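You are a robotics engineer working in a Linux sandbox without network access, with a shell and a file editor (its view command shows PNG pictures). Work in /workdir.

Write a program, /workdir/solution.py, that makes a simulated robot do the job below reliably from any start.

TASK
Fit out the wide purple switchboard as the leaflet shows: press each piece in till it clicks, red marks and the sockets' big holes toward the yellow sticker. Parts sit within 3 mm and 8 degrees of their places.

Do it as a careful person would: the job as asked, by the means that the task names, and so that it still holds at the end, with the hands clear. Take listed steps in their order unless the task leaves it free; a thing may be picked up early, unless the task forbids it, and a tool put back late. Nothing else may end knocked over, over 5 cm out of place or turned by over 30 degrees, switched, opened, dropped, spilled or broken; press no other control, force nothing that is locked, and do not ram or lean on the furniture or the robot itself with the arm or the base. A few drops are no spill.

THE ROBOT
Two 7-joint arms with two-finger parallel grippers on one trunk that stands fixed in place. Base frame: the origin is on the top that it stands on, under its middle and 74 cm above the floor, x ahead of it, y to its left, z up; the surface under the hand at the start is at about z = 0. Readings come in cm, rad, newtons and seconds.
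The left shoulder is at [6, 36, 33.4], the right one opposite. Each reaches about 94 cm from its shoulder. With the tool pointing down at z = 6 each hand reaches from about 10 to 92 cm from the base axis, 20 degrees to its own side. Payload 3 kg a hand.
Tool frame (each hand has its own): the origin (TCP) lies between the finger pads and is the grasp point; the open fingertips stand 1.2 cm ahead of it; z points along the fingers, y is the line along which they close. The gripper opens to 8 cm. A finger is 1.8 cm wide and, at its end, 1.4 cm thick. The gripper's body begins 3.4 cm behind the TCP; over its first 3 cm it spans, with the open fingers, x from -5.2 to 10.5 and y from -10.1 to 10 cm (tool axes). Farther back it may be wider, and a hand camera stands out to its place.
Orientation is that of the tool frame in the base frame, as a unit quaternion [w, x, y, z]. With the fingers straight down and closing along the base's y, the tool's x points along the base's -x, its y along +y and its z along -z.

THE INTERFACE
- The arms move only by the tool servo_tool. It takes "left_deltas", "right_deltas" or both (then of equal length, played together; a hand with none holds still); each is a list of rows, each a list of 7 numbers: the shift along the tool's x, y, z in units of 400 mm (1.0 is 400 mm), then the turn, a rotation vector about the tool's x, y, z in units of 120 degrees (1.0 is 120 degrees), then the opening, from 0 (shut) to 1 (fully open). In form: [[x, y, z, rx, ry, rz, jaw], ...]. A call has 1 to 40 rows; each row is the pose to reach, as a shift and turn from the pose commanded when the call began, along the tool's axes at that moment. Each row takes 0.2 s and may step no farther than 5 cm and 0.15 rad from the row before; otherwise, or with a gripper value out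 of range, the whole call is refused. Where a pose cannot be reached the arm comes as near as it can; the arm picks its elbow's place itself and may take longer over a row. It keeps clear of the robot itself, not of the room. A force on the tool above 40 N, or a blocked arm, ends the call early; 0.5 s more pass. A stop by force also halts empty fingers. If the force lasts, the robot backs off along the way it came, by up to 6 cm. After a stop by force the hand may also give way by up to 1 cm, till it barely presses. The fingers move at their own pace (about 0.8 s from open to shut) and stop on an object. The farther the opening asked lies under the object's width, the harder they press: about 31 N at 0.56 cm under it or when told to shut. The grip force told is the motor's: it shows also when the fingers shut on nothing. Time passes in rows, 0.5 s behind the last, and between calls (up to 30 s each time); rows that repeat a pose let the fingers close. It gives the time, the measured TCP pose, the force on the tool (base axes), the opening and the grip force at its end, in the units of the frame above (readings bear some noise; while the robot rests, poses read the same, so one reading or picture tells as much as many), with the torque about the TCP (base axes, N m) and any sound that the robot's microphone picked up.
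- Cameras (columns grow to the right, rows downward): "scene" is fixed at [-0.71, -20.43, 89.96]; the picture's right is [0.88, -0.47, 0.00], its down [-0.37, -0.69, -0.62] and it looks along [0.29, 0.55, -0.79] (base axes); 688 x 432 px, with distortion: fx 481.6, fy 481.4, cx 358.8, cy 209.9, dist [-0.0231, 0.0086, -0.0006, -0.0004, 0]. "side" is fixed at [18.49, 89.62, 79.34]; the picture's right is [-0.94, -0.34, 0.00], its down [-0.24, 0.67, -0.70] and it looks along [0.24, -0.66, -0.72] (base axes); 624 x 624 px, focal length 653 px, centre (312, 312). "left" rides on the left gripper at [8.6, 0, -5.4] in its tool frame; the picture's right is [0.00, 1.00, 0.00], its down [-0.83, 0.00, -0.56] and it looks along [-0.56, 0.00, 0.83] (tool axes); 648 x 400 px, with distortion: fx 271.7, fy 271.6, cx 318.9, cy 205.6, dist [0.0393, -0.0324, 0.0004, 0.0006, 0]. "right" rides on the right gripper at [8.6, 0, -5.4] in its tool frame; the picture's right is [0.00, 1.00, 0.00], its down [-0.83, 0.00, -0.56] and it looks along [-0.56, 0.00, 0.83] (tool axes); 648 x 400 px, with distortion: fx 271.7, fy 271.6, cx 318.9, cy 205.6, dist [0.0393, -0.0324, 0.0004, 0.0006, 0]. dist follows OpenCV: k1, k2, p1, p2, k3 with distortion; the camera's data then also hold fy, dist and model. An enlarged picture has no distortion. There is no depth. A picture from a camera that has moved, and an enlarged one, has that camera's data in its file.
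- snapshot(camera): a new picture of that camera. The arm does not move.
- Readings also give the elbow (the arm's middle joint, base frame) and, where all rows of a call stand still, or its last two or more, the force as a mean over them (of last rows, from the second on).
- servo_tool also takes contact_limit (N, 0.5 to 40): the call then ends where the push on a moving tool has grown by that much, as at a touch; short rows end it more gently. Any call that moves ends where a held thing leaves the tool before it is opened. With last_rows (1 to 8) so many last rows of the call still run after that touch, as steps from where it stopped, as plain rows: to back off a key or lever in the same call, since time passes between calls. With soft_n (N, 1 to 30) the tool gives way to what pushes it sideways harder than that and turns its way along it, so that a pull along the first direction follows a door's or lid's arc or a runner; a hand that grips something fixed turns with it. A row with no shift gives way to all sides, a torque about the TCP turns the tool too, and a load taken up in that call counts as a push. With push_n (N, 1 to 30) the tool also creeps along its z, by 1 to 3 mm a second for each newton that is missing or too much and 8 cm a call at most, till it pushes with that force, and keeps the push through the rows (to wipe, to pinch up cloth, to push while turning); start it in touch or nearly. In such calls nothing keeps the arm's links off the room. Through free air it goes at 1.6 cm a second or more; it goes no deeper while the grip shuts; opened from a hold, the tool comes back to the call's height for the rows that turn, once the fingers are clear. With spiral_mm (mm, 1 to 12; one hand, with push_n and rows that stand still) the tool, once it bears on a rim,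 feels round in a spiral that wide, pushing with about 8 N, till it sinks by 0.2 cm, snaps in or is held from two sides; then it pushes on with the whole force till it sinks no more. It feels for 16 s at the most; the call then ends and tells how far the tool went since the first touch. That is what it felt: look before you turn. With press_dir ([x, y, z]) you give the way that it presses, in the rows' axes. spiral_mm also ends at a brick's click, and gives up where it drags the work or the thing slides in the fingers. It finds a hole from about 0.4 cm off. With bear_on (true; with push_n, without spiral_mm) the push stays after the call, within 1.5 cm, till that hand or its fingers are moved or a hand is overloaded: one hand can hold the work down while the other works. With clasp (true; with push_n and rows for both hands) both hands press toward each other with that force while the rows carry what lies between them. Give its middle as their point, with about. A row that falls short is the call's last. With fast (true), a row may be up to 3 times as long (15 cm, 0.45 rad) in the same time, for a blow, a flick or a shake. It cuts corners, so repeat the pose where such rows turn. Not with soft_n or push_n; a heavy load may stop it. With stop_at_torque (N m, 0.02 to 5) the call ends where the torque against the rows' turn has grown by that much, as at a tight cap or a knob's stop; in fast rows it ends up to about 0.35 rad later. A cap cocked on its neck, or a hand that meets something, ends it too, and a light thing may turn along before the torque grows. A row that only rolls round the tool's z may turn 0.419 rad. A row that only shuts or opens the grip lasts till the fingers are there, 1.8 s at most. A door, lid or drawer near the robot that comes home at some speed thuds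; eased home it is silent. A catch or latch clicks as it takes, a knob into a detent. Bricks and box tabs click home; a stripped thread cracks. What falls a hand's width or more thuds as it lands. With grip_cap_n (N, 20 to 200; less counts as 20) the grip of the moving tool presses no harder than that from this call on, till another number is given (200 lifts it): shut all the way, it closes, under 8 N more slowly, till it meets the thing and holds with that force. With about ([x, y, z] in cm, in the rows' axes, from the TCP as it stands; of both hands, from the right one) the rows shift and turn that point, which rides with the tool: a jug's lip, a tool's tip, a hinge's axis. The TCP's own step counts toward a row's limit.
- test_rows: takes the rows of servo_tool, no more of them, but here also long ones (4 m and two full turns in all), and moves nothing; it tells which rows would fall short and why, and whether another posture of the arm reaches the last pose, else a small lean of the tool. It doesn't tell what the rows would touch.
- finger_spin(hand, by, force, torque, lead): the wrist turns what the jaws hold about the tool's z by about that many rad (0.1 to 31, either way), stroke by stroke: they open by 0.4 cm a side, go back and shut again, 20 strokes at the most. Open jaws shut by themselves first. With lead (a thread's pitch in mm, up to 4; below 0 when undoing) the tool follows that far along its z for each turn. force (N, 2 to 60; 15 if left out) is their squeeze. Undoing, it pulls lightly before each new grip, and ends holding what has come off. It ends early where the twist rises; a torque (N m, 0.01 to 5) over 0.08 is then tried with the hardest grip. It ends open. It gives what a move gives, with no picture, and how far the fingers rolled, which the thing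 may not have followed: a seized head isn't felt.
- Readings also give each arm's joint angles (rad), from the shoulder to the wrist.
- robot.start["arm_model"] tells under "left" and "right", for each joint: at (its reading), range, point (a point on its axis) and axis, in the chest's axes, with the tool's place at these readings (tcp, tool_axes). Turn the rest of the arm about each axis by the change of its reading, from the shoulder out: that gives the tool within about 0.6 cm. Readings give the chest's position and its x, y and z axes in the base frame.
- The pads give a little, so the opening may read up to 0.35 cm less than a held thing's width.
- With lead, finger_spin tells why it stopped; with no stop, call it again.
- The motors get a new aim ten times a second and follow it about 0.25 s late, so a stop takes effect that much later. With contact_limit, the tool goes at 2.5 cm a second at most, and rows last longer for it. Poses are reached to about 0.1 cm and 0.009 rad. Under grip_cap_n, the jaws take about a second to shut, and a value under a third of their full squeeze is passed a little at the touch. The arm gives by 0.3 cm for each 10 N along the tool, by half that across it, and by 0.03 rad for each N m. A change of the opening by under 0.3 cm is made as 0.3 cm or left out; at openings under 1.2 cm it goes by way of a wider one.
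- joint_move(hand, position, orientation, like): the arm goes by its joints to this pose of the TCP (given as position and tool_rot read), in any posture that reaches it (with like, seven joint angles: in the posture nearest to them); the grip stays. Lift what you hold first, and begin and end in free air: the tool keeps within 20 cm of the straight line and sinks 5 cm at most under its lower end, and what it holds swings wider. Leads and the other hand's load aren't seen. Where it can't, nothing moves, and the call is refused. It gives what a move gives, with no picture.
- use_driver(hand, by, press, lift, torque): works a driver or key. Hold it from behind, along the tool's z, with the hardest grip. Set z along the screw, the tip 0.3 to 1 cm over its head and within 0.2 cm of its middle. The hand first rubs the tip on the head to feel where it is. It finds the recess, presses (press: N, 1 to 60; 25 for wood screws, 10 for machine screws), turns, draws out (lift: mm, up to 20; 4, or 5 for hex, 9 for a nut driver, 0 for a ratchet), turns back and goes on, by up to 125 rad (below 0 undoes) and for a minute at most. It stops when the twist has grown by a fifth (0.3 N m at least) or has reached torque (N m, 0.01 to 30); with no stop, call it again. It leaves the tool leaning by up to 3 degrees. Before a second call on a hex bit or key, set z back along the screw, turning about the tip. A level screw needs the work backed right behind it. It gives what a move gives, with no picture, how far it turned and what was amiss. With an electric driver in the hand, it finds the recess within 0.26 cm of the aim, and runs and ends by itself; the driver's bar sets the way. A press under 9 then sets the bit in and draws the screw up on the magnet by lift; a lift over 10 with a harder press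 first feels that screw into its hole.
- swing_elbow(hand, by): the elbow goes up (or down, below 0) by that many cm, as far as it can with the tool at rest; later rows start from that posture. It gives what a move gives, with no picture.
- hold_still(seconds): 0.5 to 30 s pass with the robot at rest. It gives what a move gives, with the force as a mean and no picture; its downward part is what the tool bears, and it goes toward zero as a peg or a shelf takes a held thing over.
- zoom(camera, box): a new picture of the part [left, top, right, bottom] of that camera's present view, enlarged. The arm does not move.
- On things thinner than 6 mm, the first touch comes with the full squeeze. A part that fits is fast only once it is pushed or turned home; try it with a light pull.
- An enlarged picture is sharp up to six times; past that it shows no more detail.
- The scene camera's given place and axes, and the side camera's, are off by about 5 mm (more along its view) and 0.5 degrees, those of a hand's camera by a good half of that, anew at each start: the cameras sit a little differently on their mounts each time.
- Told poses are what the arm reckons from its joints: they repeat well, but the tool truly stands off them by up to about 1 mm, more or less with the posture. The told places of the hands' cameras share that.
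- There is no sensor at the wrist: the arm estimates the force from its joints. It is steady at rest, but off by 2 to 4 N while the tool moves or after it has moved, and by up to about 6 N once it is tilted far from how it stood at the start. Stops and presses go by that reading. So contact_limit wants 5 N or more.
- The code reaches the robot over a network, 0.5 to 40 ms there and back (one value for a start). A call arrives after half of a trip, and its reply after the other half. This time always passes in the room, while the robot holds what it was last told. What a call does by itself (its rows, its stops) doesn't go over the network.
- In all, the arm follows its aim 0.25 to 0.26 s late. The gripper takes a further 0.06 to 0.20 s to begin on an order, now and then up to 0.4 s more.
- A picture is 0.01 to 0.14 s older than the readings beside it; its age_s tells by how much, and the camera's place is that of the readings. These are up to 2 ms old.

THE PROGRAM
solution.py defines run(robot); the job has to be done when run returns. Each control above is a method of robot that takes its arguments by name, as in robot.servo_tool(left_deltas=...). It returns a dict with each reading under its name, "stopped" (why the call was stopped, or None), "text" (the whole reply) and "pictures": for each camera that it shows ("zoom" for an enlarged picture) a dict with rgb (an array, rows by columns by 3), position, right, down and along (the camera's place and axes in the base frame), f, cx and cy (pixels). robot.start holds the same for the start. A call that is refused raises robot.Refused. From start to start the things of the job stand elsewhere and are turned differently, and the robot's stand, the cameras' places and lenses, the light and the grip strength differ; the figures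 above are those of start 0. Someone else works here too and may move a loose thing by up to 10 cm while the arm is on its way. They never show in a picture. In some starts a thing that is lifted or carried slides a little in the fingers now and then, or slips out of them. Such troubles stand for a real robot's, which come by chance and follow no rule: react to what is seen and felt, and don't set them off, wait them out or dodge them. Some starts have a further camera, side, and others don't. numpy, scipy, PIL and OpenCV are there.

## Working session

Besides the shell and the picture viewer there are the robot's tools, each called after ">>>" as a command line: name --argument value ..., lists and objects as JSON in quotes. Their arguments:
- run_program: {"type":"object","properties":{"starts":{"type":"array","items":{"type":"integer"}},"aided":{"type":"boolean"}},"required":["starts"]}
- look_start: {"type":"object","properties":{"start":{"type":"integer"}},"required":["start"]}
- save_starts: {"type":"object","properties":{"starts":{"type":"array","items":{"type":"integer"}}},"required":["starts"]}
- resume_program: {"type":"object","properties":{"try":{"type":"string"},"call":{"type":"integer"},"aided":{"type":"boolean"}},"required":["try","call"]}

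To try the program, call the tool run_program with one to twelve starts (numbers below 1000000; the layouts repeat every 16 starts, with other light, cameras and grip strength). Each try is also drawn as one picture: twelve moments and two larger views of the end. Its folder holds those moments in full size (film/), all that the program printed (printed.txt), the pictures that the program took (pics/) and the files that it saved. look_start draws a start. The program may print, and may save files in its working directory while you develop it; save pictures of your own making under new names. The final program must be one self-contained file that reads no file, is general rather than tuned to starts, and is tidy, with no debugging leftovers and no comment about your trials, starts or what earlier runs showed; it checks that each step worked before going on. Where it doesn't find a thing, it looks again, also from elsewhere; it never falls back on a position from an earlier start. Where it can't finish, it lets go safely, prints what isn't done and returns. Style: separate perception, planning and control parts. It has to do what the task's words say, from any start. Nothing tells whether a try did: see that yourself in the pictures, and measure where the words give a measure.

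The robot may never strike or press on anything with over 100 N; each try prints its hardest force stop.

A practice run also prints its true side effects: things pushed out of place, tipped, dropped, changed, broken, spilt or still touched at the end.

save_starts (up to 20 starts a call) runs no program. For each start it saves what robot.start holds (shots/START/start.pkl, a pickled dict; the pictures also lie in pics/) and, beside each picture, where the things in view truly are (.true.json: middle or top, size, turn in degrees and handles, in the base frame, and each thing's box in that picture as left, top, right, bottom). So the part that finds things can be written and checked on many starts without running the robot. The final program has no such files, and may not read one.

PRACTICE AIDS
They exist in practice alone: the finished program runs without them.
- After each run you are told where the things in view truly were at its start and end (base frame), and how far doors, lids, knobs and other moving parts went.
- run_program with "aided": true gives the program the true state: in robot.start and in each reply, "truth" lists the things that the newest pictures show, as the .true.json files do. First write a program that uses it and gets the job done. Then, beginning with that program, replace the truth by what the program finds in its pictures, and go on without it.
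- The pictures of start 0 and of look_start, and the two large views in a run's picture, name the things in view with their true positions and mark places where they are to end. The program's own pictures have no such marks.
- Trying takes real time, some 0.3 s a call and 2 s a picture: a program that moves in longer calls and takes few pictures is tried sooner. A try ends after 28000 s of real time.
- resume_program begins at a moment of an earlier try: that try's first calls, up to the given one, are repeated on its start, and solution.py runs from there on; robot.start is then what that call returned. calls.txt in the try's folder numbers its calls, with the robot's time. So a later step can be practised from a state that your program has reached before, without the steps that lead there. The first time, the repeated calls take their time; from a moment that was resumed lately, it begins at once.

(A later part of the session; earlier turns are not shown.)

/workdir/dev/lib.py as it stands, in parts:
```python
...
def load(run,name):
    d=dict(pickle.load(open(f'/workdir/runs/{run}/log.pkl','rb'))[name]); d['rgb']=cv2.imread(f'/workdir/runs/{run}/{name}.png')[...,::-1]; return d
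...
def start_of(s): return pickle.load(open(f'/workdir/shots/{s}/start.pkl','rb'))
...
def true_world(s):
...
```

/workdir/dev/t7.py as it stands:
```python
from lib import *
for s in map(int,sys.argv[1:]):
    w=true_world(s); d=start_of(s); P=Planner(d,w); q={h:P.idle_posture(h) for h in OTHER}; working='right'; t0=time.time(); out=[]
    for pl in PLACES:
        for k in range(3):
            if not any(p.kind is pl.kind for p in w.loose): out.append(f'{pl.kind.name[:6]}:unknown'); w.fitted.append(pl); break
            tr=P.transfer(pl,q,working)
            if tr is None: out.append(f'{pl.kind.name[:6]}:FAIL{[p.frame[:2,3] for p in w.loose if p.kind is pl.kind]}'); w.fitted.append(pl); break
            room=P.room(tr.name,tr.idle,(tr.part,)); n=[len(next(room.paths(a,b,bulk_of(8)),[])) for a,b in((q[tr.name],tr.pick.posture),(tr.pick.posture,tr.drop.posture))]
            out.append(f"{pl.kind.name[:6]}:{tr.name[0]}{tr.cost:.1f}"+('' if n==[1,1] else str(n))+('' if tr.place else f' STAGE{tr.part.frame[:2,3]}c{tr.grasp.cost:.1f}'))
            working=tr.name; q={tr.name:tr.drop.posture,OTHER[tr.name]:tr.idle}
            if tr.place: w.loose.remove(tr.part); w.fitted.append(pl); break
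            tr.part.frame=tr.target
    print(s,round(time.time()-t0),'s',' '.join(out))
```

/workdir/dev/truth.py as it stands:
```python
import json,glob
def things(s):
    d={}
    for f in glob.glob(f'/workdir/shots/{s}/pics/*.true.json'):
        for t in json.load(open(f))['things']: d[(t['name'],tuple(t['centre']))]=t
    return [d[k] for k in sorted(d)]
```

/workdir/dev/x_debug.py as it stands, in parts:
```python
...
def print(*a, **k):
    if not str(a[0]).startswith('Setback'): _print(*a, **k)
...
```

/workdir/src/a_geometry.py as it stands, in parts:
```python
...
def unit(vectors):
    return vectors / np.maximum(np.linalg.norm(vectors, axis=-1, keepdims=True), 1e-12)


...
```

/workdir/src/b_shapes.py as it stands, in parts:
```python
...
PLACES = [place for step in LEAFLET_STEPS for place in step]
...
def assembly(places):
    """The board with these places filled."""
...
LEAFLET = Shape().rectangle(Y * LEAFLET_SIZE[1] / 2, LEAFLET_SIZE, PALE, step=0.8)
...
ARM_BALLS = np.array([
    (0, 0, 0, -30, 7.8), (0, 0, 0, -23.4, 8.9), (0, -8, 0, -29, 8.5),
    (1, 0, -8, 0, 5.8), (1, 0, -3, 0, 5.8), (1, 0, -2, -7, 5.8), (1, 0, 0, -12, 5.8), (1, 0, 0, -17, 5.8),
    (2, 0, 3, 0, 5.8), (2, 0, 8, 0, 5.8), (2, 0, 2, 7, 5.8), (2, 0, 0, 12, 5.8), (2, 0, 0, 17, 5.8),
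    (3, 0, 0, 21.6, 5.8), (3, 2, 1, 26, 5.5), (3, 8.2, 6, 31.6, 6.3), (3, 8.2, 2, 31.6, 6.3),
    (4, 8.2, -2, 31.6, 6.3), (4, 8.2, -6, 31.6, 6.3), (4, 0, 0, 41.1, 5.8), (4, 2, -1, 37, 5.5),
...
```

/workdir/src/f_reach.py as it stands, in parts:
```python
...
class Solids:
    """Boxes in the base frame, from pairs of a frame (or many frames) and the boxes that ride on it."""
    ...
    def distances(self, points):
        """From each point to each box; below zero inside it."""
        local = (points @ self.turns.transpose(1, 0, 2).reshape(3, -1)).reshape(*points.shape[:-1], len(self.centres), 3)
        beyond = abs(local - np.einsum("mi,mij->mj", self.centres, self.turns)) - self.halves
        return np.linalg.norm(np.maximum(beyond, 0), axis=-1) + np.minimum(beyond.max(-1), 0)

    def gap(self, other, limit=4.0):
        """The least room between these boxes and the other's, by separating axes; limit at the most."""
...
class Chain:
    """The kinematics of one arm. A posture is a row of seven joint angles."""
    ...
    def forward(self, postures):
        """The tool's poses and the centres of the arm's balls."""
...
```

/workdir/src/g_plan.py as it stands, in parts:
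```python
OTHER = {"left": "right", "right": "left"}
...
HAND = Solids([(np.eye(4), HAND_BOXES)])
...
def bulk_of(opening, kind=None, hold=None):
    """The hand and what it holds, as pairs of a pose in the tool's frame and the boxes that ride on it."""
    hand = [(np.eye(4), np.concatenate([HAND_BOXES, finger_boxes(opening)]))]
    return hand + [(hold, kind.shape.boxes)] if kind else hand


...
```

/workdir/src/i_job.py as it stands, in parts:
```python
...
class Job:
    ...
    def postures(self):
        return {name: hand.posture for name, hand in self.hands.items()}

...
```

>>> run_program --starts '[9,4]' --aided true

```text
start 9: the program ran to its end; ended at 646 s after 399 calls; force stops 0; side effects: none; picture: runs/025_start9/film.png
truly, at the start (base frame, cm): wide purple switchboard middle [40.8, 10.9, 2.5], turned -88.0 degrees; clip-in switch middle [17.6, 26.3, 1.1], turned 170.0 degrees; clip-in switch middle [25.2, -1.2, 1.1], turned 5.0 degrees; clip-in switch middle [49.4, 32.2, 1.1], turned 2.0 degrees; clip-in switch middle [28.1, 29.4, 1.1], turned 78.0 degrees; clip-in switch middle [23.1, 16.0, 1.1], turned 164.0 degrees; clip-in blank middle [28.3, 36.5, 0.9], turned -77.0 degrees; neon indicator middle [6.7, -7.4, 1.1], turned 33.0 degrees; clip-in socket middle [28.2, -19.3, 0.8], turned -169.0 degrees; clip-in socket middle [38.0, -8.3, 0.8], turned -90.0 degrees; fan regulator middle [45.7, -10.7, 2.0], turned -99.0 degrees; fuse holder middle [17.8, 3.9, 0.9], turned -22.0 degrees; regulator knob middle [37.2, -22.5, 0.9], turned 89.0 degrees; blue fuse middle [24.2, -8.9, 1.4], turned -55.0 degrees; switchboard leaflet middle [61.2, 6.1, 13.3], turned -90.0 degrees; long side middle [50.0, 51.0, 2.0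], turned -2.0 degrees
truly, at the end (base frame, cm): wide purple switchboard middle [40.8, 10.9, 2.5], turned -88.0 degrees; clip-in switch middle [17.6, 26.3, 1.1], turned 170.0 degrees; clip-in switch middle [25.2, -1.2, 1.1], turned 5.0 degrees; clip-in switch middle [49.4, 32.2, 1.1], turned 2.0 degrees; clip-in switch middle [28.1, 29.4, 1.1], turned 78.0 degrees; clip-in switch middle [23.1, 16.0, 1.1], turned 164.0 degrees; clip-in blank middle [28.3, 36.5, 0.9], turned -77.0 degrees; neon indicator middle [6.7, -7.4, 1.1], turned 33.0 degrees; clip-in socket middle [28.2, -19.3, 0.8], turned -169.0 degrees; clip-in socket middle [38.0, -8.3, 0.8], turned -90.0 degrees; fan regulator middle [46.1, -6.0, 2.4], turned -113.0 degrees; fuse holder middle [17.8, 3.9, 0.9], turned -22.0 degrees; regulator knob middle [37.2, -22.5, 0.9], turned 89.0 degrees; blue fuse middle [24.2, -8.9, 1.4], turned -55.0 degrees
0 : 0.01 0.04 0.04 -0.05 0.02 0.04 -0.03 -0.02 0.0
0.25 : 0.05 -0.03 0.02 -0.01 0.03 0.02 0.07 -0.03 -0.02
0.5 : 0.04 -0.01 -0.04 0.0 0.03 -0.03 -0.01 0.07 OUT
0.9 : -0.01 -0.02 -0.02 0.02 0.02 -0.0 0.01 0.11
All parts are fitted.

start 4: the program ran to its end; ended at 918 s after 568 calls; force stops 0; side effects: none; picture: runs/025_start4/film.png
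truly, at the start (base frame, cm): wide purple switchboard middle [31.5, 9.5, 2.5], turned -90.0 degrees; clip-in switch middle [3.2, 23.2, 1.1], turned -168.0 degrees; clip-in switch middle [50.0, 36.6, 1.1], turned -64.0 degrees; clip-in switch middle [42.7, 24.4, 1.1], turned -173.0 degrees; clip-in switch middle [10.0, 17.3, 1.1], turned -171.0 degrees; clip-in switch middle [24.7, 34.3, 1.1], turned -142.0 degrees; clip-in blank middle [33.3, 33.2, 0.9], turned -75.0 degrees; neon indicator middle [44.9, -20.4, 1.1], turned -105.0 degrees; clip-in socket middle [14.3, -14.1, 0.8], turned 138.0 degrees; clip-in socket middle [27.4, -11.5, 0.8], turned -15.0 degrees; fan regulator middle [40.4, -10.0, 2.0], turned -105.0 degrees; fuse holder middle [30.5, -20.0, 0.9], turned 53.0 degrees; regulator knob middle [14.7, 7.0, 0.9], turned 34.0 degrees; blue fuse middle [20.2, 1.9, 1.4], turned 31.0 degrees; switchboard leaflet middle [56.9, 9.5, 13.3], turned -90.0 degrees; long side middle [45.0, 51.0, 2.0], turned -2.0 degrees
truly, at the end (base frame, cm): wide purple switchboard middle [31.5, 9.5, 2.5], turned -90.0 degrees; clip-in switch middle [3.2, 23.2, 1.1], turned -168.0 degrees; clip-in switch middle [50.0, 36.6, 1.1], turned -64.0 degrees; clip-in switch middle [42.7, 24.4, 1.1], turned -173.0 degrees; clip-in switch middle [10.0, 17.3, 1.1], turned -171.0 degrees; clip-in switch middle [24.7, 34.3, 1.1], turned -142.0 degrees; clip-in blank middle [33.3, 33.2, 0.9], turned -75.0 degrees; neon indicator middle [44.9, -20.4, 1.1], turned -105.0 degrees; clip-in socket middle [14.3, -14.1, 0.8], turned 138.0 degrees; clip-in socket middle [27.4, -11.5, 0.8], turned -15.0 degrees; fan regulator middle [40.6, -8.6, 2.0], turned -101.0 degrees; fuse holder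 middle [30.5, -20.0, 0.9], turned 53.0 degrees; regulator knob middle [14.7, 7.0, 0.9], turned 34.0 degrees; blue fuse middle [20.2, 1.9, 1.4], turned 31.0 degrees
0 : 0.17 0.06 0.04 0.02 0.04 0.04 -0.01 0.02 0.05 0.09 0.06 0.05
0.25 : 0.02 0.08 0.06 0.05 0.03 -0.01 0.03 0.03 0.06 0.1 0.03 0.09
0.5 : 0.06 0.03 0.09 0.06 0.34 0.1 0.02 0.03 0.04 0.04 0.06 0.03
0.9 : 0.05 OUT 0.02 0.0 0.04 0.02 0.05 0.04 -0.01 0.07 0.03 0.0
All parts are fitted.
```

```bash
cd /workdir; cat > dev/j3.py <<'E'
from lib import *
rows=[];lab=[];info=[]
for s in (0,2,5,4,6,8,9,10):
    st=start_of(s); ch={n:Chain(st,n) for n in OTHER}
    for j in pickle.load(open(f'/workdir/runs/023_start{s}/jumps.pkl','rb')):
        c=ch[j['hand']]; a=np.array(j['before'][j['hand']]) if j['before'] else None
        if a is None: continue
        b=np.array(j['like']); P=np.linspace(a,b,25); T,B=c.forward(P); r=ARM_BALLS[:,4]; f={}
        D=np.linalg.norm(B[:,:,None]-B[:,None],axis=-1)-r[:,None]-r
        for i in range(len(r)):
            for k in range(len(r)):
                if c.link[k]-c.link[i]>1: f[f'b{i}L{c.link[i]}-b{k}L{c.link[k]}']=D[:,i,k].min()
        loc=(B-T[:,None,:3,3])@T[:,:3,:3]; H=HAND.distances(loc).min(-1)-r
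        for i in range(len(r)):
            if c.link[i]<6: f[f'hand-b{i}L{c.link[i]}']=H[:,i].min()
        p=T[:,:3,3]; f['dip']=p[:,2].min()-p[[0,-1],2].min(); f['zmin']=p[:,2].min()
        way=unit(p[-1]-p[0]); al=np.clip((p-p[0])@way,0,np.linalg.norm(p[-1]-p[0])); f['dev']=-np.linalg.norm(p-p[0]-al[:,None]*way,axis=1).max()
        f['devt']=-np.linalg.norm(p-np.linspace(p[0],p[-1],25),axis=1).max()
        f['tilt']=(-T[:,2,2]).min()
        for q in range(7): f[f'slack{q}']=np.minimum(b-c.low,c.high-b)[q]
        rows.append(f); lab.append(j['after'] is None); info.append((s,j['call'],b))
keys=list(rows[0]); M=np.array([[r[k] for k in keys] for r in rows]); lab=np.array(lab); left=lab.copy()
for it in range(6):
    best=[]
    for i,k in enumerate(keys):
        th=np.sort(M[~lab,i])[1]; best.append(((M[left,i]<th).sum(),k,th,i))
    best.sort(reverse=True); print(left.sum(),[(n,k,round(t,2)) for n,k,t,i in best[:5]])
    n,k,t,i=best[0]; left&=~(M[:,i]<t)
for i in np.flatnonzero(left): print(info[i][:2],info[i][2].round(2),{k:round(rows[i][k],1) for k in ('dip','zmin','dev','devt','tilt')})
E
cd dev; python3 j3.py | cut -c1-230 | head -40
```

```text
110 [(np.int64(52), 'b6L1-b21L5', np.float64(22.83)), (np.int64(50), 'b5L1-b21L5', np.float64(18.93)), (np.int64(49), 'b5L1-b19L4', np.float64(22.05)), (np.int64(49), 'b3L1-b20L4', np.float64(18.21)), (np.int64(36), 'b7L1-b21L5', 
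58 [(np.int64(10), 'b1L0-b24L5', np.float64(23.47)), (np.int64(10), 'b0L0-b24L5', np.float64(29.89)), (np.int64(9), 'b7L1-b24L5', np.float64(21.58)), (np.int64(8), 'b7L1-b23L5', np.float64(23.45)), (np.int64(8), 'b6L1-b24L5', np.f
48 [(np.int64(7), 'b3L1-b20L4', np.float64(18.21)), (np.int64(6), 'slack5', np.float64(0.04)), (np.int64(3), 'b9L2-b20L4', np.float64(18.53)), (np.int64(3), 'b7L1-b28L6', np.float64(20.26)), (np.int64(3), 'b6L1-b28L6', np.float64(
41 [(np.int64(6), 'slack5', np.float64(0.04)), (np.int64(3), 'b9L2-b20L4', np.float64(18.53)), (np.int64(3), 'b7L1-b28L6', np.float64(20.26)), (np.int64(3), 'b6L1-b28L6', np.float64(17.38)), (np.int64(3), 'b2L0-b28L6', np.float64(
35 [(np.int64(3), 'b9L2-b20L4', np.float64(18.53)), (np.int64(3), 'b7L1-b28L6', np.float64(20.26)), (np.int64(3), 'b6L1-b28L6', np.float64(17.38)), (np.int64(3), 'b2L0-b28L6', np.float64(30.35)), (np.int64(3), 'b1L0-b28L6', np.flo
32 [(np.int64(2), 'b7L1-b28L6', np.float64(20.26)), (np.int64(2), 'b6L1-b28L6', np.float64(17.38)), (np.int64(2), 'b2L0-b28L6', np.float64(30.35)), (np.int64(2), 'b1L0-b28L6', np.float64(21.54)), (np.int64(2), 'b16L3-b30L7', np.fl
(0, 121) [ 1.02  0.18 -1.08  2.47 -2.11 -0.25  0.44] {'dip': np.float64(0.0), 'zmin': np.float64(16.4), 'dev': np.float64(-1.9), 'devt': np.float64(-1.9), 'tilt': np.float64(0.8)}
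(0, 122) [ 1.02  0.12 -1.1   2.53 -2.32 -0.35  0.54] {'dip': np.float64(0.0), 'zmin': np.float64(15.8), 'dev': np.float64(-3.0), 'devt': np.float64(-3.0), 'tilt': np.float64(0.8)}
(2, 138) [ 0.99  0.19 -1.32  2.6  -2.77 -0.52 -2.22] {'dip': np.float64(-1.2), 'zmin': np.float64(12.8), 'dev': np.float64(-11.4), 'devt': np.float64(-12.4), 'tilt': np.float64(0.9)}
(2, 139) [ 0.41  0.18 -0.83  2.59 -1.88 -0.17 -2.45] {'dip': np.float64(0.0), 'zmin': np.float64(12.0), 'dev': np.float64(-5.3), 'devt': np.float64(-5.6), 'tilt': np.float64(0.9)}
(2, 141) [ 0.99  0.19 -1.32  2.6  -2.77 -0.52 -2.22] {'dip': np.float64(-0.7), 'zmin': np.float64(13.3), 'dev': np.float64(-7.4), 'devt': np.float64(-7.5), 'tilt': np.float64(0.9)}
(2, 143) [ 0.99  0.19 -1.32  2.6  -2.77 -0.52 -2.22] {'dip': np.float64(-0.6), 'zmin': np.float64(13.4), 'dev': np.float64(-6.3), 'devt': np.float64(-6.3), 'tilt': np.float64(0.8)}
(2, 167) [ 1.19  0.2  -1.4   2.62 -2.73 -0.53 -2.14] {'dip': np.float64(-0.9), 'zmin': np.float64(13.1), 'dev': np.float64(-13.2), 'devt': np.float64(-13.3), 'tilt': np.float64(0.9)}
(2, 168) [ 0.73  0.16 -1.14  2.64 -1.89 -0.18 -1.89] {'dip': np.float64(0.0), 'zmin': np.float64(12.8), 'dev': np.float64(-6.1), 'devt': np.float64(-6.2), 'tilt': np.float64(0.9)}
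(2, 170) [ 1.19  0.2  -1.4   2.62 -2.73 -0.53 -2.14] {'dip': np.float64(-0.5), 'zmin': np.float64(13.5), 'dev': np.float64(-8.0), 'devt': np.float64(-8.1), 'tilt': np.float64(0.9)}
(2, 172) [ 1.19  0.2  -1.4   2.62 -2.73 -0.53 -2.14] {'dip': np.float64(-0.4), 'zmin': np.float64(13.6), 'dev': np.float64(-6.6), 'devt': np.float64(-6.8), 'tilt': np.float64(0.9)}
(2, 173) [ 0.79  0.08 -1.08  2.66 -2.14 -0.28 -2.03] {'dip': np.float64(0.0), 'zmin': np.float64(13.6), 'dev': np.float64(-2.4), 'devt': np.float64(-2.4), 'tilt': np.float64(0.9)}
(2, 213) [ 1.36  0.21 -1.44  2.62 -2.72 -0.53  1.12] {'dip': np.float64(-0.8), 'zmin': np.float64(13.2), 'dev': np.float64(-8.0), 'devt': np.float64(-15.2), 'tilt': np.float64(0.8)}
(2, 215) [ 1.36  0.21 -1.44  2.62 -2.72 -0.53  1.12] {'dip': np.float64(-0.7), 'zmin': np.float64(13.3), 'dev': np.float64(-5.2), 'devt': np.float64(-5.7), 'tilt': np.float64(0.7)}
(2, 217) [ 1.36  0.21 -1.44  2.62 -2.72 -0.53  1.12] {'dip': np.float64(-0.2), 'zmin': np.float64(13.8), 'dev': np.float64(-2.7), 'devt': np.float64(-2.9), 'tilt': np.float64(0.8)}
(2, 364) [-1.35  0.21  1.35  2.6   2.73 -0.53 -1.22] {'dip': np.float64(-0.8), 'zmin': np.float64(13.2), 'dev': np.float64(-6.6), 'devt': np.float64(-7.1), 'tilt': np.float64(0.8)}
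(2, 365) [-0.97  0.21  1.04  2.56  2.38 -0.34 -1.01] {'dip': np.float64(0.0), 'zmin': np.float64(12.1), 'dev': np.float64(-3.4), 'devt': np.float64(-3.8), 'tilt': np.float64(0.8)}
(5, 217) [ 1.49 -0.25 -1.65  2.73 -2.02  0.05 -1.43] {'dip': np.float64(-1.0), 'zmin': np.float64(13.0), 'dev': np.float64(-1.2), 'devt': np.float64(-1.6), 'tilt': np.float64(0.9)}
(5, 222) [ 1.1   0.05 -0.02  2.59  0.    0.5  -2.85] {'dip': np.float64(0.0), 'zmin': np.float64(13.4), 'dev': np.float64(-14.8), 'devt': np.float64(-14.8), 'tilt': np.float64(0.9)}
(5, 224) [ 1.1   0.05 -0.02  2.59  0.    0.5  -2.85] {'dip': np.float64(0.0), 'zmin': np.float64(14.0), 'dev': np.float64(-11.3), 'devt': np.float64(-11.5), 'tilt': np.float64(0.9)}
(5, 225) [ 1.16  0.09 -0.59  2.54 -0.85  0.27 -2.46] {'dip': np.float64(0.0), 'zmin': np.float64(15.7), 'dev': np.float64(-4.4), 'devt': np.float64(-4.4), 'tilt': np.float64(0.9)}
(4, 138) [-1.27  1.    1.69  2.83 -1.34  1.19 -3.19] {'dip': np.float64(0.0), 'zmin': np.float64(12.3), 'dev': np.float64(-0.1), 'devt': np.float64(-0.1), 'tilt': np.float64(1.0)}
(6, 168) [ 0.68  0.15 -0.79  2.61 -1.88 -0.18 -1.74] {'dip': np.float64(0.0), 'zmin': np.float64(12.6), 'dev': np.float64(-6.3), 'devt': np.float64(-6.3), 'tilt': np.float64(0.9)}
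(6, 173) [ 0.75  0.14 -0.77  2.51 -2.11 -0.27 -1.83] {'dip': np.float64(0.0), 'zmin': np.float64(15.0), 'dev': np.float64(-1.8), 'devt': np.float64(-1.9), 'tilt': np.float64(0.8)}
(6, 257) [ 1.84  0.02 -0.94  2.64  0.04  0.48  1.64] {'dip': np.float64(0.0), 'zmin': np.float64(14.0), 'dev': np.float64(-14.4), 'devt': np.float64(-14.6), 'tilt': np.float64(0.9)}
(10, 146) [-0.1   0.04 -0.22  2.51 -0.03 -0.4   0.21] {'dip': np.float64(-0.2), 'zmin': np.float64(13.8), 'dev': np.float64(-14.3), 'devt': np.float64(-14.4), 'tilt': np.float64(0.5)}
(10, 148) [-0.31  0.12  0.25  2.49 -0.13 -0.36  0.07] {'dip': np.float64(-0.1), 'zmin': np.float64(13.9), 'dev': np.float64(-16.3), 'devt': np.float64(-16.4), 'tilt': np.float64(0.6)}
(10, 151) [ 1.19  0.15 -0.13  2.45  0.04  0.54 -0.55] {'dip': np.float64(0.0), 'zmin': np.float64(14.0), 'dev': np.float64(-11.2), 'devt': np.float64(-11.4), 'tilt': np.float64(0.9)}
(10, 329) [ 1.23  0.19 -1.33  2.6  -2.77 -0.53  1.16] {'dip': np.float64(-1.4), 'zmin': np.float64(12.5), 'dev': np.float64(-17.8), 'devt': np.float64(-18.3), 'tilt': np.float64(0.9)}
(10, 331) [ 1.23  0.19 -1.33  2.6  -2.77 -0.53  1.16] {'dip': np.float64(-1.2), 'zmin': np.float64(12.8), 'dev': np.float64(-9.9), 'devt': np.float64(-11.2), 'tilt': np.float64(0.9)}
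(10, 333) [ 1.23  0.19 -1.33  2.6  -2.77 -0.53  1.16] {'dip': np.float64(-1.0), 'zmin': np.float64(12.8), 'dev': np.float64(-2.1), 'devt': np.float64(-2.4), 'tilt': np.float64(0.9)}
```

```bash
cd /workdir; cat > dev/j4.py <<'E'
from lib import *
A=[];R=[]
for s in (0,2,5,4,6,8,9,10):
    st=start_of(s); ch={n:Chain(st,n) for n in OTHER}; W=true_world(s); W.loose=[]
    board=Solids([(W.board,assembly(tuple(PLACES[:4])).boxes)]); leaf=Solids([(l,LEAFLET.boxes) for l in W.leaflets])
    for j in pickle.load(open(f'/workdir/runs/023_start{s}/jumps.pkl','rb')):
        if not j['before']: continue
        c=ch[j['hand']]; a=np.array(j['before'][j['hand']]); b=np.array(j['like']); P=np.linspace(a,b,25); T,B=c.forward(P)
        H=Solids([(T,bulk_of(6)[0][1])]); r=ARM_BALLS[:,4]
        row=(s,j['call'],j['hand'][0],b[3],a[3],H.gap(board,12),H.gap(leaf,12),(leaf.distances(B)-r).min(),P[:,5].min(),b)
        (R if j['after'] is None else A).append(row)
f=lambda r:print(*r[:3],*[f'{x:.2f}' for x in r[3:-1]],r[-1].round(2))
print('accepted big q4'); [f(r) for r in sorted(A,key=lambda r:-r[3])[:6]]
print('accepted min board'); [f(r) for r in sorted(A,key=lambda r:r[5])[:4]]
print('accepted min leaf'); [f(r) for r in sorted(A,key=lambda r:r[6])[:4]]
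print('accepted min leaf arm'); [f(r) for r in sorted(A,key=lambda r:r[7])[:4]]
print('refused, q4 small'); [f(r) for r in R if r[3]<2.81][:30]
E
cd dev; python3 j4.py | cut -c1-130 | head -60
```

```text
Traceback (most recent call last):
  File "/workdir/dev/j4.py", line 10, in <module>
    row=(s,j['call'],j['hand'][0],b[3],a[3],H.gap(board,12),H.gap(leaf,12),(leaf.distances(B)-r).min(),P[:,5].min(),b)
                                                                            ~~~~~~~~~~~~~~~~~^~
ValueError: operands could not be broadcast together with shapes (25,31,2) (31,) 
```

```bash
cd /workdir/dev; sed -i 's/(leaf.distances(B)-r).min()/(leaf.distances(B).min(-1)-r).min()/' j4.py; python3 j4.py | cut -c1-130 | head -52
```

```text
accepted big q4
10 380 l 2.91 2.75 6.35 12.00 21.30 0.44 [ 0.35 -0.22 -0.39  2.91 -0.2   0.44 -2.97]
5 92 l 2.91 2.19 6.69 6.66 16.23 0.44 [ 0.41 -0.22 -0.28  2.91 -0.14  0.44 -1.3 ]
4 662 r 2.91 2.34 12.00 12.00 23.37 0.44 [ 0.8  -0.21 -0.15  2.91 -0.07  0.44 -0.86]
10 24 l 2.91 2.43 6.46 12.00 20.89 0.44 [ 0.45 -0.21 -0.3   2.91 -0.15  0.44  0.29]
4 674 r 2.91 1.87 5.11 10.43 19.63 0.44 [ 0.78 -0.2  -0.13  2.91 -0.06  0.44 -0.86]
4 544 r 2.91 1.89 7.00 12.00 19.50 0.44 [ 0.83 -0.21 -0.19  2.91 -0.09  0.44  0.73]
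accepted min board
5 47 l 2.72 2.37 2.01 9.69 18.40 0.50 [ 2.32  0.52 -1.66  2.72  0.9   0.68  1.44]
5 62 l 2.69 2.72 2.04 10.72 20.29 0.47 [ 2.01 -0.04 -1.    2.69 -0.06  0.47 -0.43]
9 267 r 2.58 2.51 2.42 12.00 25.67 1.01 [-0.37  0.91  1.54  2.58 -1.2   1.01 -0.67]
4 25 l 2.74 2.10 2.44 7.73 12.56 0.85 [-1.18  1.1   1.63  2.74 -1.33  1.16 -1.62]
accepted min leaf
0 323 l 2.20 2.09 12.00 0.95 8.79 0.63 [-0.44  0.32  0.12  2.2  -0.06  0.63 -2.26]
0 331 l 1.78 2.20 12.00 0.99 8.77 0.62 [ 0.01  0.   -0.4   1.78 -0.12  1.31 -1.37]
0 347 l 2.02 2.12 12.00 1.66 10.70 0.92 [-0.39  0.4   0.01  2.02  0.23  0.92  0.65]
0 355 l 2.47 2.22 5.68 1.92 5.57 0.79 [ 0.68  0.11  0.26  2.47 -0.27  0.79 -0.47]
accepted min leaf arm
6 300 l 1.93 2.16 5.80 8.00 3.14 1.54 [ 1.29  0.52 -0.46  1.93  0.22  1.54 -0.11]
5 307 l 1.93 2.32 3.80 9.49 4.31 1.49 [ 1.18  0.48  0.03  1.93 -0.27  1.49 -0.23]
0 355 l 2.47 2.22 5.68 1.92 5.57 0.79 [ 0.68  0.11  0.26  2.47 -0.27  0.79 -0.47]
5 199 l 2.50 2.20 7.97 4.53 6.38 1.58 [-1.54  0.9   1.45  2.5  -1.18  1.58 -0.52]
refused, q4 small
0 116 l 2.56 2.62 5.86 4.23 14.06 -0.53 [ 1.17  0.2  -1.18  2.56 -2.78 -0.53  1.2 ]
0 118 l 2.56 2.54 6.43 4.30 14.85 -0.53 [ 1.17  0.2  -1.18  2.56 -2.78 -0.53  1.2 ]
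0 120 l 2.56 2.49 6.78 5.00 15.80 -0.53 [ 1.17  0.2  -1.18  2.56 -2.78 -0.53  1.2 ]
0 121 l 2.47 2.49 7.91 5.00 15.80 -0.25 [ 1.02  0.18 -1.08  2.47 -2.11 -0.25  0.44]
0 122 l 2.53 2.49 7.66 5.00 15.80 -0.35 [ 1.02  0.12 -1.1   2.53 -2.32 -0.35  0.54]
2 138 l 2.60 2.65 4.93 6.98 16.04 -0.52 [ 0.99  0.19 -1.32  2.6  -2.77 -0.52 -2.22]
2 139 l 2.59 2.65 3.77 6.49 15.57 -0.17 [ 0.41  0.18 -0.83  2.59 -1.88 -0.17 -2.45]
2 141 l 2.60 2.58 5.72 7.86 16.71 -0.52 [ 0.99  0.19 -1.32  2.6  -2.77 -0.52 -2.22]
2 143 l 2.60 2.54 5.93 8.36 17.67 -0.52 [ 0.99  0.19 -1.32  2.6  -2.77 -0.52 -2.22]
2 167 l 2.62 2.78 5.61 9.74 19.44 -0.53 [ 1.19  0.2  -1.4   2.62 -2.73 -0.53 -2.14]
2 168 l 2.64 2.78 5.02 9.44 18.95 -0.18 [ 0.73  0.16 -1.14  2.64 -1.89 -0.18 -1.89]
2 170 l 2.62 2.67 6.26 9.32 19.53 -0.53 [ 1.19  0.2  -1.4   2.62 -2.73 -0.53 -2.14]
2 172 l 2.62 2.62 6.45 9.81 20.07 -0.53 [ 1.19  0.2  -1.4   2.62 -2.73 -0.53 -2.14]
2 173 l 2.66 2.62 6.03 9.81 20.07 -0.28 [ 0.79  0.08 -1.08  2.66 -2.14 -0.28 -2.03]
2 213 l 2.62 2.58 4.24 6.23 13.42 -0.53 [ 1.36  0.21 -1.44  2.62 -2.72 -0.53  1.12]
2 215 l 2.62 2.54 4.33 5.23 13.69 -0.53 [ 1.36  0.21 -1.44  2.62 -2.72 -0.53  1.12]
2 217 l 2.62 2.53 5.54 7.04 17.69 -0.53 [ 1.36  0.21 -1.44  2.62 -2.72 -0.53  1.12]
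2 360 l 2.60 2.72 5.60 9.46 18.23 -0.53 [-1.35  0.21  1.35  2.6   2.73 -0.53 -1.22]
2 362 l 2.60 2.62 5.76 9.09 18.50 -0.53 [-1.35  0.21  1.35  2.6   2.73 -0.53 -1.22]
2 364 l 2.60 2.56 5.85 8.06 17.75 -0.53 [-1.35  0.21  1.35  2.6   2.73 -0.53 -1.22]
2 365 l 2.56 2.56 4.50 7.78 17.70 -0.34 [-0.97  0.21  1.04  2.56  2.38 -0.34 -1.01]
5 217 l 2.73 2.73 5.86 11.05 20.44 -0.57 [ 1.49 -0.25 -1.65  2.73 -2.02  0.05 -1.43]
5 220 l 2.80 2.70 4.82 8.74 18.79 -0.28 [ 1.55 -0.72 -1.53  2.8  -1.59  0.78 -0.6 ]
5 222 l 2.59 2.70 6.02 8.23 18.44 -0.28 [ 1.1   0.05 -0.02  2.59  0.    0.5  -2.85]
5 224 l 2.59 2.62 7.70 7.23 17.53 -0.16 [ 1.1   0.05 -0.02  2.59  0.    0.5  -2.85]
5 225 l 2.54 2.62 7.79 6.68 17.04 -0.16 [ 1.16  0.09 -0.59  2.54 -0.85  0.27 -2.46]
6 167 l 2.56 2.80 6.06 7.38 17.16 -0.53 [ 1.19  0.19 -1.17  2.56 -2.79 -0.53 -1.86]
6 168 l 2.61 2.80 5.19 6.76 16.48 -0.18 [ 0.68  0.15 -0.79  2.61 -1.88 -0.18 -1.74]
6 170 l 2.56 2.66 6.70 7.47 17.81 -0.53 [ 1.19  0.19 -1.17  2.56 -2.79 -0.53 -1.86]
```

```bash
cd /workdir; cat dev/plan16.sh; cat dev/t2[0-9].py | grep -n "true_world" | head; grep -B12 "fell short" runs/023_start5/debug.txt | grep -E "servo|joint|SETB" | cut -c1-170 | tail -5;  grep -B8 "fell short" runs/023_start9/debug.txt | grep -E "servo|joint|SETB" | cut -c1-190 | tail -16
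```

```text
python3 t7.py 0 1 2 3 4 5 6 7 > /tmp/a & python3 t7.py 8 9 10 11 12 13 14 15 >/tmp/b; wait; cat /tmp/a /tmp/b | sed 's/\[[12], [12]\]//g; s/socket:/so:/g; s/switch:/sw:/g; s/regula:/re:/; s/fuse h:/fh:/g; s/neon i:/ne:/g; s/blank:/bl:/g; s/STAGE/S/g'
50:d=start_of(0); w=true_world(0); P=Planner(d,w)
106:    w=true_world(s); P=Planner(start_of(s),w); part=min(w.loose,key=lambda p:np.linalg.norm(p.frame[:2,3]-xy))
[ 144 t 260.1 r  328]       servo l 5  [44.55 46.5  14.01] F [ 0.  -0.7 -0.9] o 5.7   q [-0.46 -0.05  0.2   2.73  0.02  0.46 -3.04]
[ 145 t 263.4 r  333]       joint l 0  [51.92 24.68 20.67] F [ 0.8  2.  -2.9] o 5.7   q [-1.    0.16  1.44  2.41 -0.98  1.02 -3.2 ]
[ 146 t 265.6 r  335]       joint l 0  [37.98 20.5  14.01] F [-0.5 -0.2 -1.8] o 5.7   q [-1.39  1.01  1.64  2.75 -1.27  1.08 -3.41]
[ 148 t 268.9 r  339]       servo l 16 {'contact_limit': 12} [35.38 21.69 12.21] F [-0.2  0.5 -0.5] o 5.7   q [-1.52  0.56  1.73  2.87 -1.04  0.67 -3.55]
[ 148 t 268.9 r  339] !!!!!! SETBACK the left hand fell short
[ 630 t1276.0 r 1547] !!!!!! SETBACK the spot for the part is not bare
[ 631 t1277.5 r 1549]       servo l 5  [23.18  5.32 14.01] F [ 2.3 -1.9 -1.5] o 2.6   q [-0.61  0.98  1.67  2.7  -1.29  1.34 -3.41]
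[ 632 t1277.5 r 1549]    REFUSED joint_move it found no way there; nothing moved [21.64  9.64 14.  ] [-0.79  1.    1.75  2.84 -1.31  1.33 -3.45]
[ 633 t1279.0 r 1550]       joint l 0  [24.3   7.38 13.52] F [ 1.1 -2.   0.3] o 2.6   q [-0.69  0.99  1.67  2.73 -1.3   1.33 -3.41]
[ 634 t1279.0 r 1550]    REFUSED joint_move it found no way there; nothing moved [21.64  9.64 14.  ] [-0.79  1.    1.75  2.84 -1.31  1.33 -3.45]
[ 635 t1284.2 r 1557]       servo l 27 {'contact_limit': 12} [22.68 10.63  8.86] F [ 0.9 -0.9  0.1] o 2.6   q [-0.83  0.21  1.75  2.89 -1.    0.56 -3.64]
[ 635 t1284.2 r 1557] !!!!!! SETBACK the left hand fell short
[ 639 t1286.8 r 1560]       joint l 0  [22.98  8.35 14.79] F [ 0.3 -0.1 -0.7] o 2.6   q [-0.84  0.73  1.83  2.81 -1.14  1.1  -3.53]
[ 640 t1286.8 r 1560]    REFUSED joint_move it found no way there; nothing moved [21.64  9.64 14.  ] [-0.79  1.    1.75  2.84 -1.31  1.33 -3.45]
[ 641 t1287.7 r 1561]       joint l 0  [26.28  8.76 14.92] F [ 0.9 -1.1  0.5] o 2.6   q [-0.87  0.79  1.77  2.77 -1.19  1.14 -3.5 ]
[ 642 t1287.7 r 1561]    REFUSED joint_move it found no way there; nothing moved [21.64  9.64 14.  ] [-0.79  1.    1.75  2.84 -1.31  1.33 -3.45]
[ 643 t1288.8 r 1562]       joint l 0  [24.78  7.44 16.31] F [ 3.6 -0.9 -0.4] o 2.6   q [-0.79  0.95  1.79  2.75 -1.23  1.31 -3.5 ]
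[ 644 t1288.8 r 1562]    REFUSED joint_move it found no way there; nothing moved [21.64  9.64 14.  ] [-0.79  1.    1.75  2.84 -1.31  1.33 -3.45]
[ 644 t1288.8 r 1562] !!!!!! SETBACK the left arm finds no free way
[ 645 t1294.7 r 1569]       servo l 28 {'contact_limit': 12} [22.58 10.54  9.14] F [ 1.8 -1.5  1. ] o 2.6   q [-0.87  0.23  1.78  2.89 -1.01  0.58 -3.64]
[ 645 t1294.7 r 1569] !!!!!! SETBACK the left hand fell short
```

```bash
cd /workdir; cat > dev/j5.py <<'E'
from lib import *
out=[]
for s in (0,2,5,4,6,8,9,10):
    st=start_of(s); ch={n[0]:Chain(st,n) for n in OTHER}; last={}
    for l in open(f'/workdir/runs/023_start{s}/debug.txt'):
        m=re.search(r'(servo|joint) (l|r) (\d+) .* q \[(.*?)\]',l)
        if not m: continue
        q=np.array(m[4].split(),float); h=m[2]; c=ch[h]
        if m[1]=='joint': last[h]=q; continue
        if h in last and "limit': 12" in l:
            q0=last.pop(h); T=c.forward(q)[0][0]; P=c.postures(T); P=P[~np.isnan(P).any(1)]
            if len(P): 
                near=P[np.linalg.norm(P-q0,axis=1).argmin()]; out.append((np.linalg.norm(near-q),s,int(l[1:5]),h,q0,near,q))
out.sort(key=lambda r:-r[0]); print(len(out),np.percentile([r[0] for r in out],[50,75,90,95]))
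for r in out[:26]: print(f'{r[0]:.2f}',*r[1:4],r[5].round(2),r[6].round(2))
E
cd dev; python3 j5.py
```

```text
287 [0.053 0.113 0.198 0.318]
1.26 9 645 l [-0.74  1.05  1.54  2.84 -1.51  1.31 -3.41] [-0.87  0.23  1.78  2.89 -1.01  0.58 -3.64]
1.13 9 635 l [-0.72  0.93  1.54  2.84 -1.47  1.2  -3.41] [-0.83  0.21  1.75  2.89 -1.    0.56 -3.64]
0.92 0 588 l [-0.52  0.32  1.16  2.89 -1.19  0.32  2.08] [-0.01  0.12  0.77  2.96 -0.69  0.13  1.73]
0.83 5 148 l [-1.44  1.09  1.6   2.83 -1.39  1.14 -3.37] [-1.52  0.56  1.73  2.87 -1.04  0.67 -3.55]
0.51 6 246 l [-0.04  0.38 -1.13  2.91 -1.77 -0.34  0.96] [-0.27  0.29 -0.9   2.85 -2.03 -0.25  1.22]
0.51 2 237 l [-0.07  0.32 -1.06  2.9  -1.83 -0.29 -0.63] [-0.29  0.27 -0.83  2.84 -2.09 -0.23 -0.35]
0.48 9 629 l [-0.3   0.71  1.24  2.66 -1.38  0.94 -3.33] [-0.42  1.02  1.33  2.65 -1.54  1.23 -3.3 ]
0.40 4 600 r [ 0.82  0.13 -0.11  2.88  0.17  0.14 -2.61] [ 1.08  0.14 -0.32  2.87  0.36  0.15 -2.75]
0.39 4 324 r [ 0.77  0.16 -0.09  2.88  0.06  0.1  -1.74] [ 0.99  0.17 -0.24  2.87  0.3   0.11 -1.91]
0.39 4 318 r [ 0.29  1.13  1.2   2.15 -1.36  1.04  0.57] [ 0.21  1.37  1.32  2.14 -1.53  1.25  0.59]
0.35 8 26 l [ 0.68  0.01 -0.17  2.82 -0.02  0.3  -2.61] [ 0.93  0.01 -0.42  2.82 -0.01  0.3  -2.62]
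0.33 2 356 l [ 0.58  0.26  0.2   2.68 -0.27  0.21  0.25] [ 0.39  0.28  0.35  2.67 -0.45  0.23  0.38]
0.33 4 421 r [ 1.54  0.57 -0.97  2.55  1.11  0.52 -1.7 ] [ 1.38  0.46 -0.82  2.57  0.95  0.41 -1.6 ]
0.32 5 337 l [ 0.01  0.15 -0.19  2.9   0.3   0.09 -0.94] [ 0.19  0.16 -0.32  2.89  0.49  0.1  -1.08]
0.32 5 343 l [ 0.81  0.03 -0.01  2.79  0.04  0.31 -0.83] [ 0.58  0.03  0.21  2.79  0.02  0.31 -0.81]
0.32 8 190 l [ 0.82  0.01 -0.01  2.83  0.02  0.29 -0.79] [ 0.59  0.01  0.21  2.83  0.01  0.29 -0.78]
0.32 2 163 l [-0.46  0.23 -0.16  2.75  0.21  0.17 -1.7 ] [-0.28  0.24 -0.3   2.74  0.39  0.18 -1.83]
0.31 2 175 l [ 0.49  0.27  0.28  2.68 -0.33  0.21 -0.51] [ 0.31  0.29  0.42  2.67 -0.5   0.23 -0.38]
0.30 4 332 r [ 0.57  0.17  0.06  2.87 -0.05  0.1  -0.11] [ 0.41  0.17  0.18  2.87 -0.23  0.11  0.02]
0.29 5 212 l [ 0.48  0.35 -0.96  2.81 -2.   -0.32 -2.73] [ 0.36  0.32 -0.83  2.77 -2.15 -0.28 -2.57]
0.29 2 27 l [ 0.9   0.2  -0.14  2.8   0.17  0.14 -2.1 ] [ 1.06  0.21 -0.26  2.79  0.34  0.15 -2.22]
0.26 6 260 l [ 1.4   0.33 -0.42  2.59  0.49  0.28  1.32] [ 1.55  0.36 -0.54  2.58  0.63  0.31  1.22]
0.26 0 96 l [ 0.5  -0.04 -0.52  2.87  0.02  0.3  -1.66] [ 0.68 -0.04 -0.71  2.87 -0.01  0.3  -1.64]
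0.25 4 401 r [ 1.63  0.12 -0.59  2.68  0.18  0.36 -0.71] [ 1.8   0.14 -0.75  2.68  0.26  0.37 -0.76]
0.24 0 287 l [ 0.4   0.18 -0.78  2.89 -0.79  0.19 -0.79] [ 0.55  0.2  -0.9   2.9  -0.67  0.16 -0.87]
0.23 10 229 l [0.33 0.17 0.65 2.86 0.39 0.31 0.61] [0.18 0.19 0.77 2.87 0.28 0.3  0.68]
```

```bash
cd /workdir/dev; cat > /tmp/q.py <<'E'
import sys; sys.path.insert(0,'/workdir/dev')
from lib import *
c=Chain(start_of(0),'left'); rng=np.random.default_rng(0); n=np.zeros((4,2))
for i in range(200):
    q=rng.uniform(c.low,c.high); q[3]=rng.uniform(.8,2.9); P=c.postures(c.forward(q)[0][0]).reshape(4,-1,7)
    for b in range(4):
        ok=~np.isnan(P[b]).any(1); n[b]+=[(abs(P[b][ok,4])<1.571).sum(),(abs(P[b][ok,4])>1.571).sum()]
print(n)
E
python3 /tmp/q.py; bash plan16.sh | cut -c1-200
```

```text
[[    0. 18203.]
 [    0. 18203.]
 [18203.     0.]
 [18203.     0.]]
0 20 s so:r1.1 so:r1.8 re:r3.8 fh:r0.9 sw:l5.4 sw:l7.5 sw:r4.2 S[15.  25.2]c0.7 sw:r2.4 sw:r2.5 S[23.5 32.2]c0.0 sw:r2.6 sw:r4.1 S[21.5 39.4]c1.5 sw:r2.6 bl:l4.9 ne:r2.6 knob:r0.6 fuse:r0.7
1 11 s so:r2.0 so:l1.5 re:l0.8 fh:l2.2 sw:r2.4 sw:r2.6 sw:r3.1 sw:r4.1 sw:l5.0 bl:l3.6[2, 3] S[55.1 32.8]c1.5 bl:l2.5 ne:r3.5 knob:r2.2 fuse:r2.5
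2 19 s so:l3.1 so:r3.2 re:r1.1 fh:r2.4 S[14.  21.3]c1.5 fh:l2.2 sw:l5.5 sw:l6.0 sw:l6.1 sw:l6.9 sw:l7.1 bl:l1.6 S[47.5 62.4]c0.0 bl:r2.5 ne:l7.5 knob:r2.2 fuse:l5.2
3 13 s so:r1.3 so:l1.5 re:l1.4 fh:r2.5 S[12.7  1. ]c0.7 fh:r1.4 sw:r2.7 sw:r2.4 sw:r3.2 sw:r2.9 S[20.  26.9]c0.0 sw:r3.2 sw:r1.5 S[39.6 32.5]c0.0 sw:r2.7 bl:l0.9 S[54.3 42.6]c0.0 bl:l3.0 ne:r3.3 knob:
4 21 s so:r2.6 so:l1.6 re:l0.5 fh:l2.3 sw:r2.5 sw:r4.1 sw:l3.8 sw:r3.1 S[10.  17.3]c0.0 sw:r3.6 sw:r6.3 S[ 3.2 23.2]c1.5 sw:l2.8 bl:r2.9 ne:r3.5 knob:r1.3 fuse:l2.2 S[20.2  1.9]c0.7 fuse:l2.3
5 19 s so:r2.1 so:r2.2 re:r1.0 fh:r0.9 sw:r2.5 sw:l2.9 S[38.  38.2]c0.0 sw:r3.1 sw:l5.0 sw:l6.8 sw:l8.5 bl:l4.7 ne:r2.6 knob:r1.3 fuse:r4.4 S[15.4 27.3]c1.5 fuse:r1.2
6 22 s so:r0.8 so:r1.0 re:r1.1 fh:r1.6 sw:l5.8 sw:r3.4 S[10.5 22.4]c0.7 sw:r2.5 sw:l7.8 sw:l5.5 S[16.2 46.5]c2.2 sw:r2.8 sw:l1.9 S[59.8 52.1]c0.7 sw:r3.2 bl:r2.2 S[21.  30.3]c0.0 bl:r2.5 ne:r2.5 S[11.
7 12 s so:r1.6 so:l1.3 re:l0.7 fh:l1.6 sw:r2.5 sw:r3.1 sw:r1.9 S[28.3 32.9]c0.0 sw:r3.5 sw:r1.5 S[42.1 32.5]c0.0 sw:r3.1 sw:l3.7 S[25.1 42. ]c2.2 sw:l3.0 bl:l3.9 ne:r4.1 knob:l0.7 fuse:l1.8
8 12 s so:r1.7 so:r2.2 re:r1.0 fh:r1.1 sw:r2.5 sw:r2.8 sw:r4.4 sw:l3.6 sw:l4.7 S[21.2 39.1]c2.2 sw:l4.0 bl:r2.5 ne:r2.4 knob:r0.5 fuse:r2.6
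9 18 s so:l1.1 so:l3.1 S[38.  -8.3]c2.0 so:l0.4 re:l1.3 fh:l2.5 sw:r2.7 sw:r3.1 sw:r3.1 sw:l3.3 sw:r3.5 S[17.6 26.3]c1.5 sw:r2.6 bl:r3.5 ne:l3.4 S[ 6.7 -7.4]c0.7 ne:r2.6 knob:l1.1 fuse:l1.1
10 22 s so:r1.1 so:r1.7 re:r1.2 fh:r1.4 sw:l6.0 sw:l7.7 sw:r3.9 S[19.6 29.2]c2.0 sw:r2.6 sw:l2.5 S[39.8 44.5]c0.0 sw:r2.6 sw:l4.4 S[17.3 47.7]c2.2 sw:r2.9 bl:l3.6 ne:l4.9 knob:l1.7 fuse:l2.8
11 15 s so:l1.6 so:l1.6 re:l1.1 fh:l1.0 sw:r2.4 sw:r2.8 sw:r3.3 sw:r3.9 sw:r3.9 bl:l3.2 ne:r3.3 S[9.5 4.7]c1.5 ne:r2.9 knob:r1.9 fuse:r3.5 S[11.8 21.7]c0.7 fuse:r1.0
12 21 s so:r1.5 so:l5.6 re:l1.1 fh:l2.4 sw:r2.8 sw:r3.4 sw:r3.9 sw:r2.5 S[24.2 35.6]c0.0 sw:r3.3 sw:l3.5[2, 3] S[57.8 36.6]c1.5 sw:l3.3 bl:r3.0 ne:r5.8 knob:l1.1 fuse:r5.6 S[ 7.9 22.9]c1.5 fuse:r1.5
13 27 s so:l4.5 S[11.6 -0.6]c2.0 so:l1.6 so:l2.4 S[ 14.7 -23.5]c0.7 so:l1.3 re:l2.8 S[ 50.3 -13.8]c1.5 regula:l0.7 fh:l3.7 sw:r2.5 sw:r2.4 sw:r3.1 sw:r4.3 sw:r5.1 S[19.8 38. ]c3.5 sw:r3.4 bl:r7.5 S[12
14 12 s so:r2.0 so:l1.3 re:l1.0 fh:r1.0 sw:r2.3 sw:r2.6 sw:r4.3 S[17.9 27.9]c2.0 sw:r3.0 sw:r2.4 S[24.1 36.7]c0.7 sw:r3.3 sw:l8.8 S[57.1 38. ]c6.0 sw:l2.7 bl:l3.3 ne:r3.2 knob:l1.1 fuse:l3.1
15 14 s so:r1.7 so:r3.4 re:r2.2 fh:r1.4 sw:r2.3 sw:r2.6 sw:r2.6 S[13.7 22.7]c0.7 sw:r3.8 sw:r2.0 S[23.8 38.4]c0.7 sw:r3.4 sw:l2.0 S[53.9 41. ]c0.7 sw:l3.0 bl:l3.8 ne:l1.2 S[ 12.9 -11. ]c0.0 ne:r3.2 kn
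```

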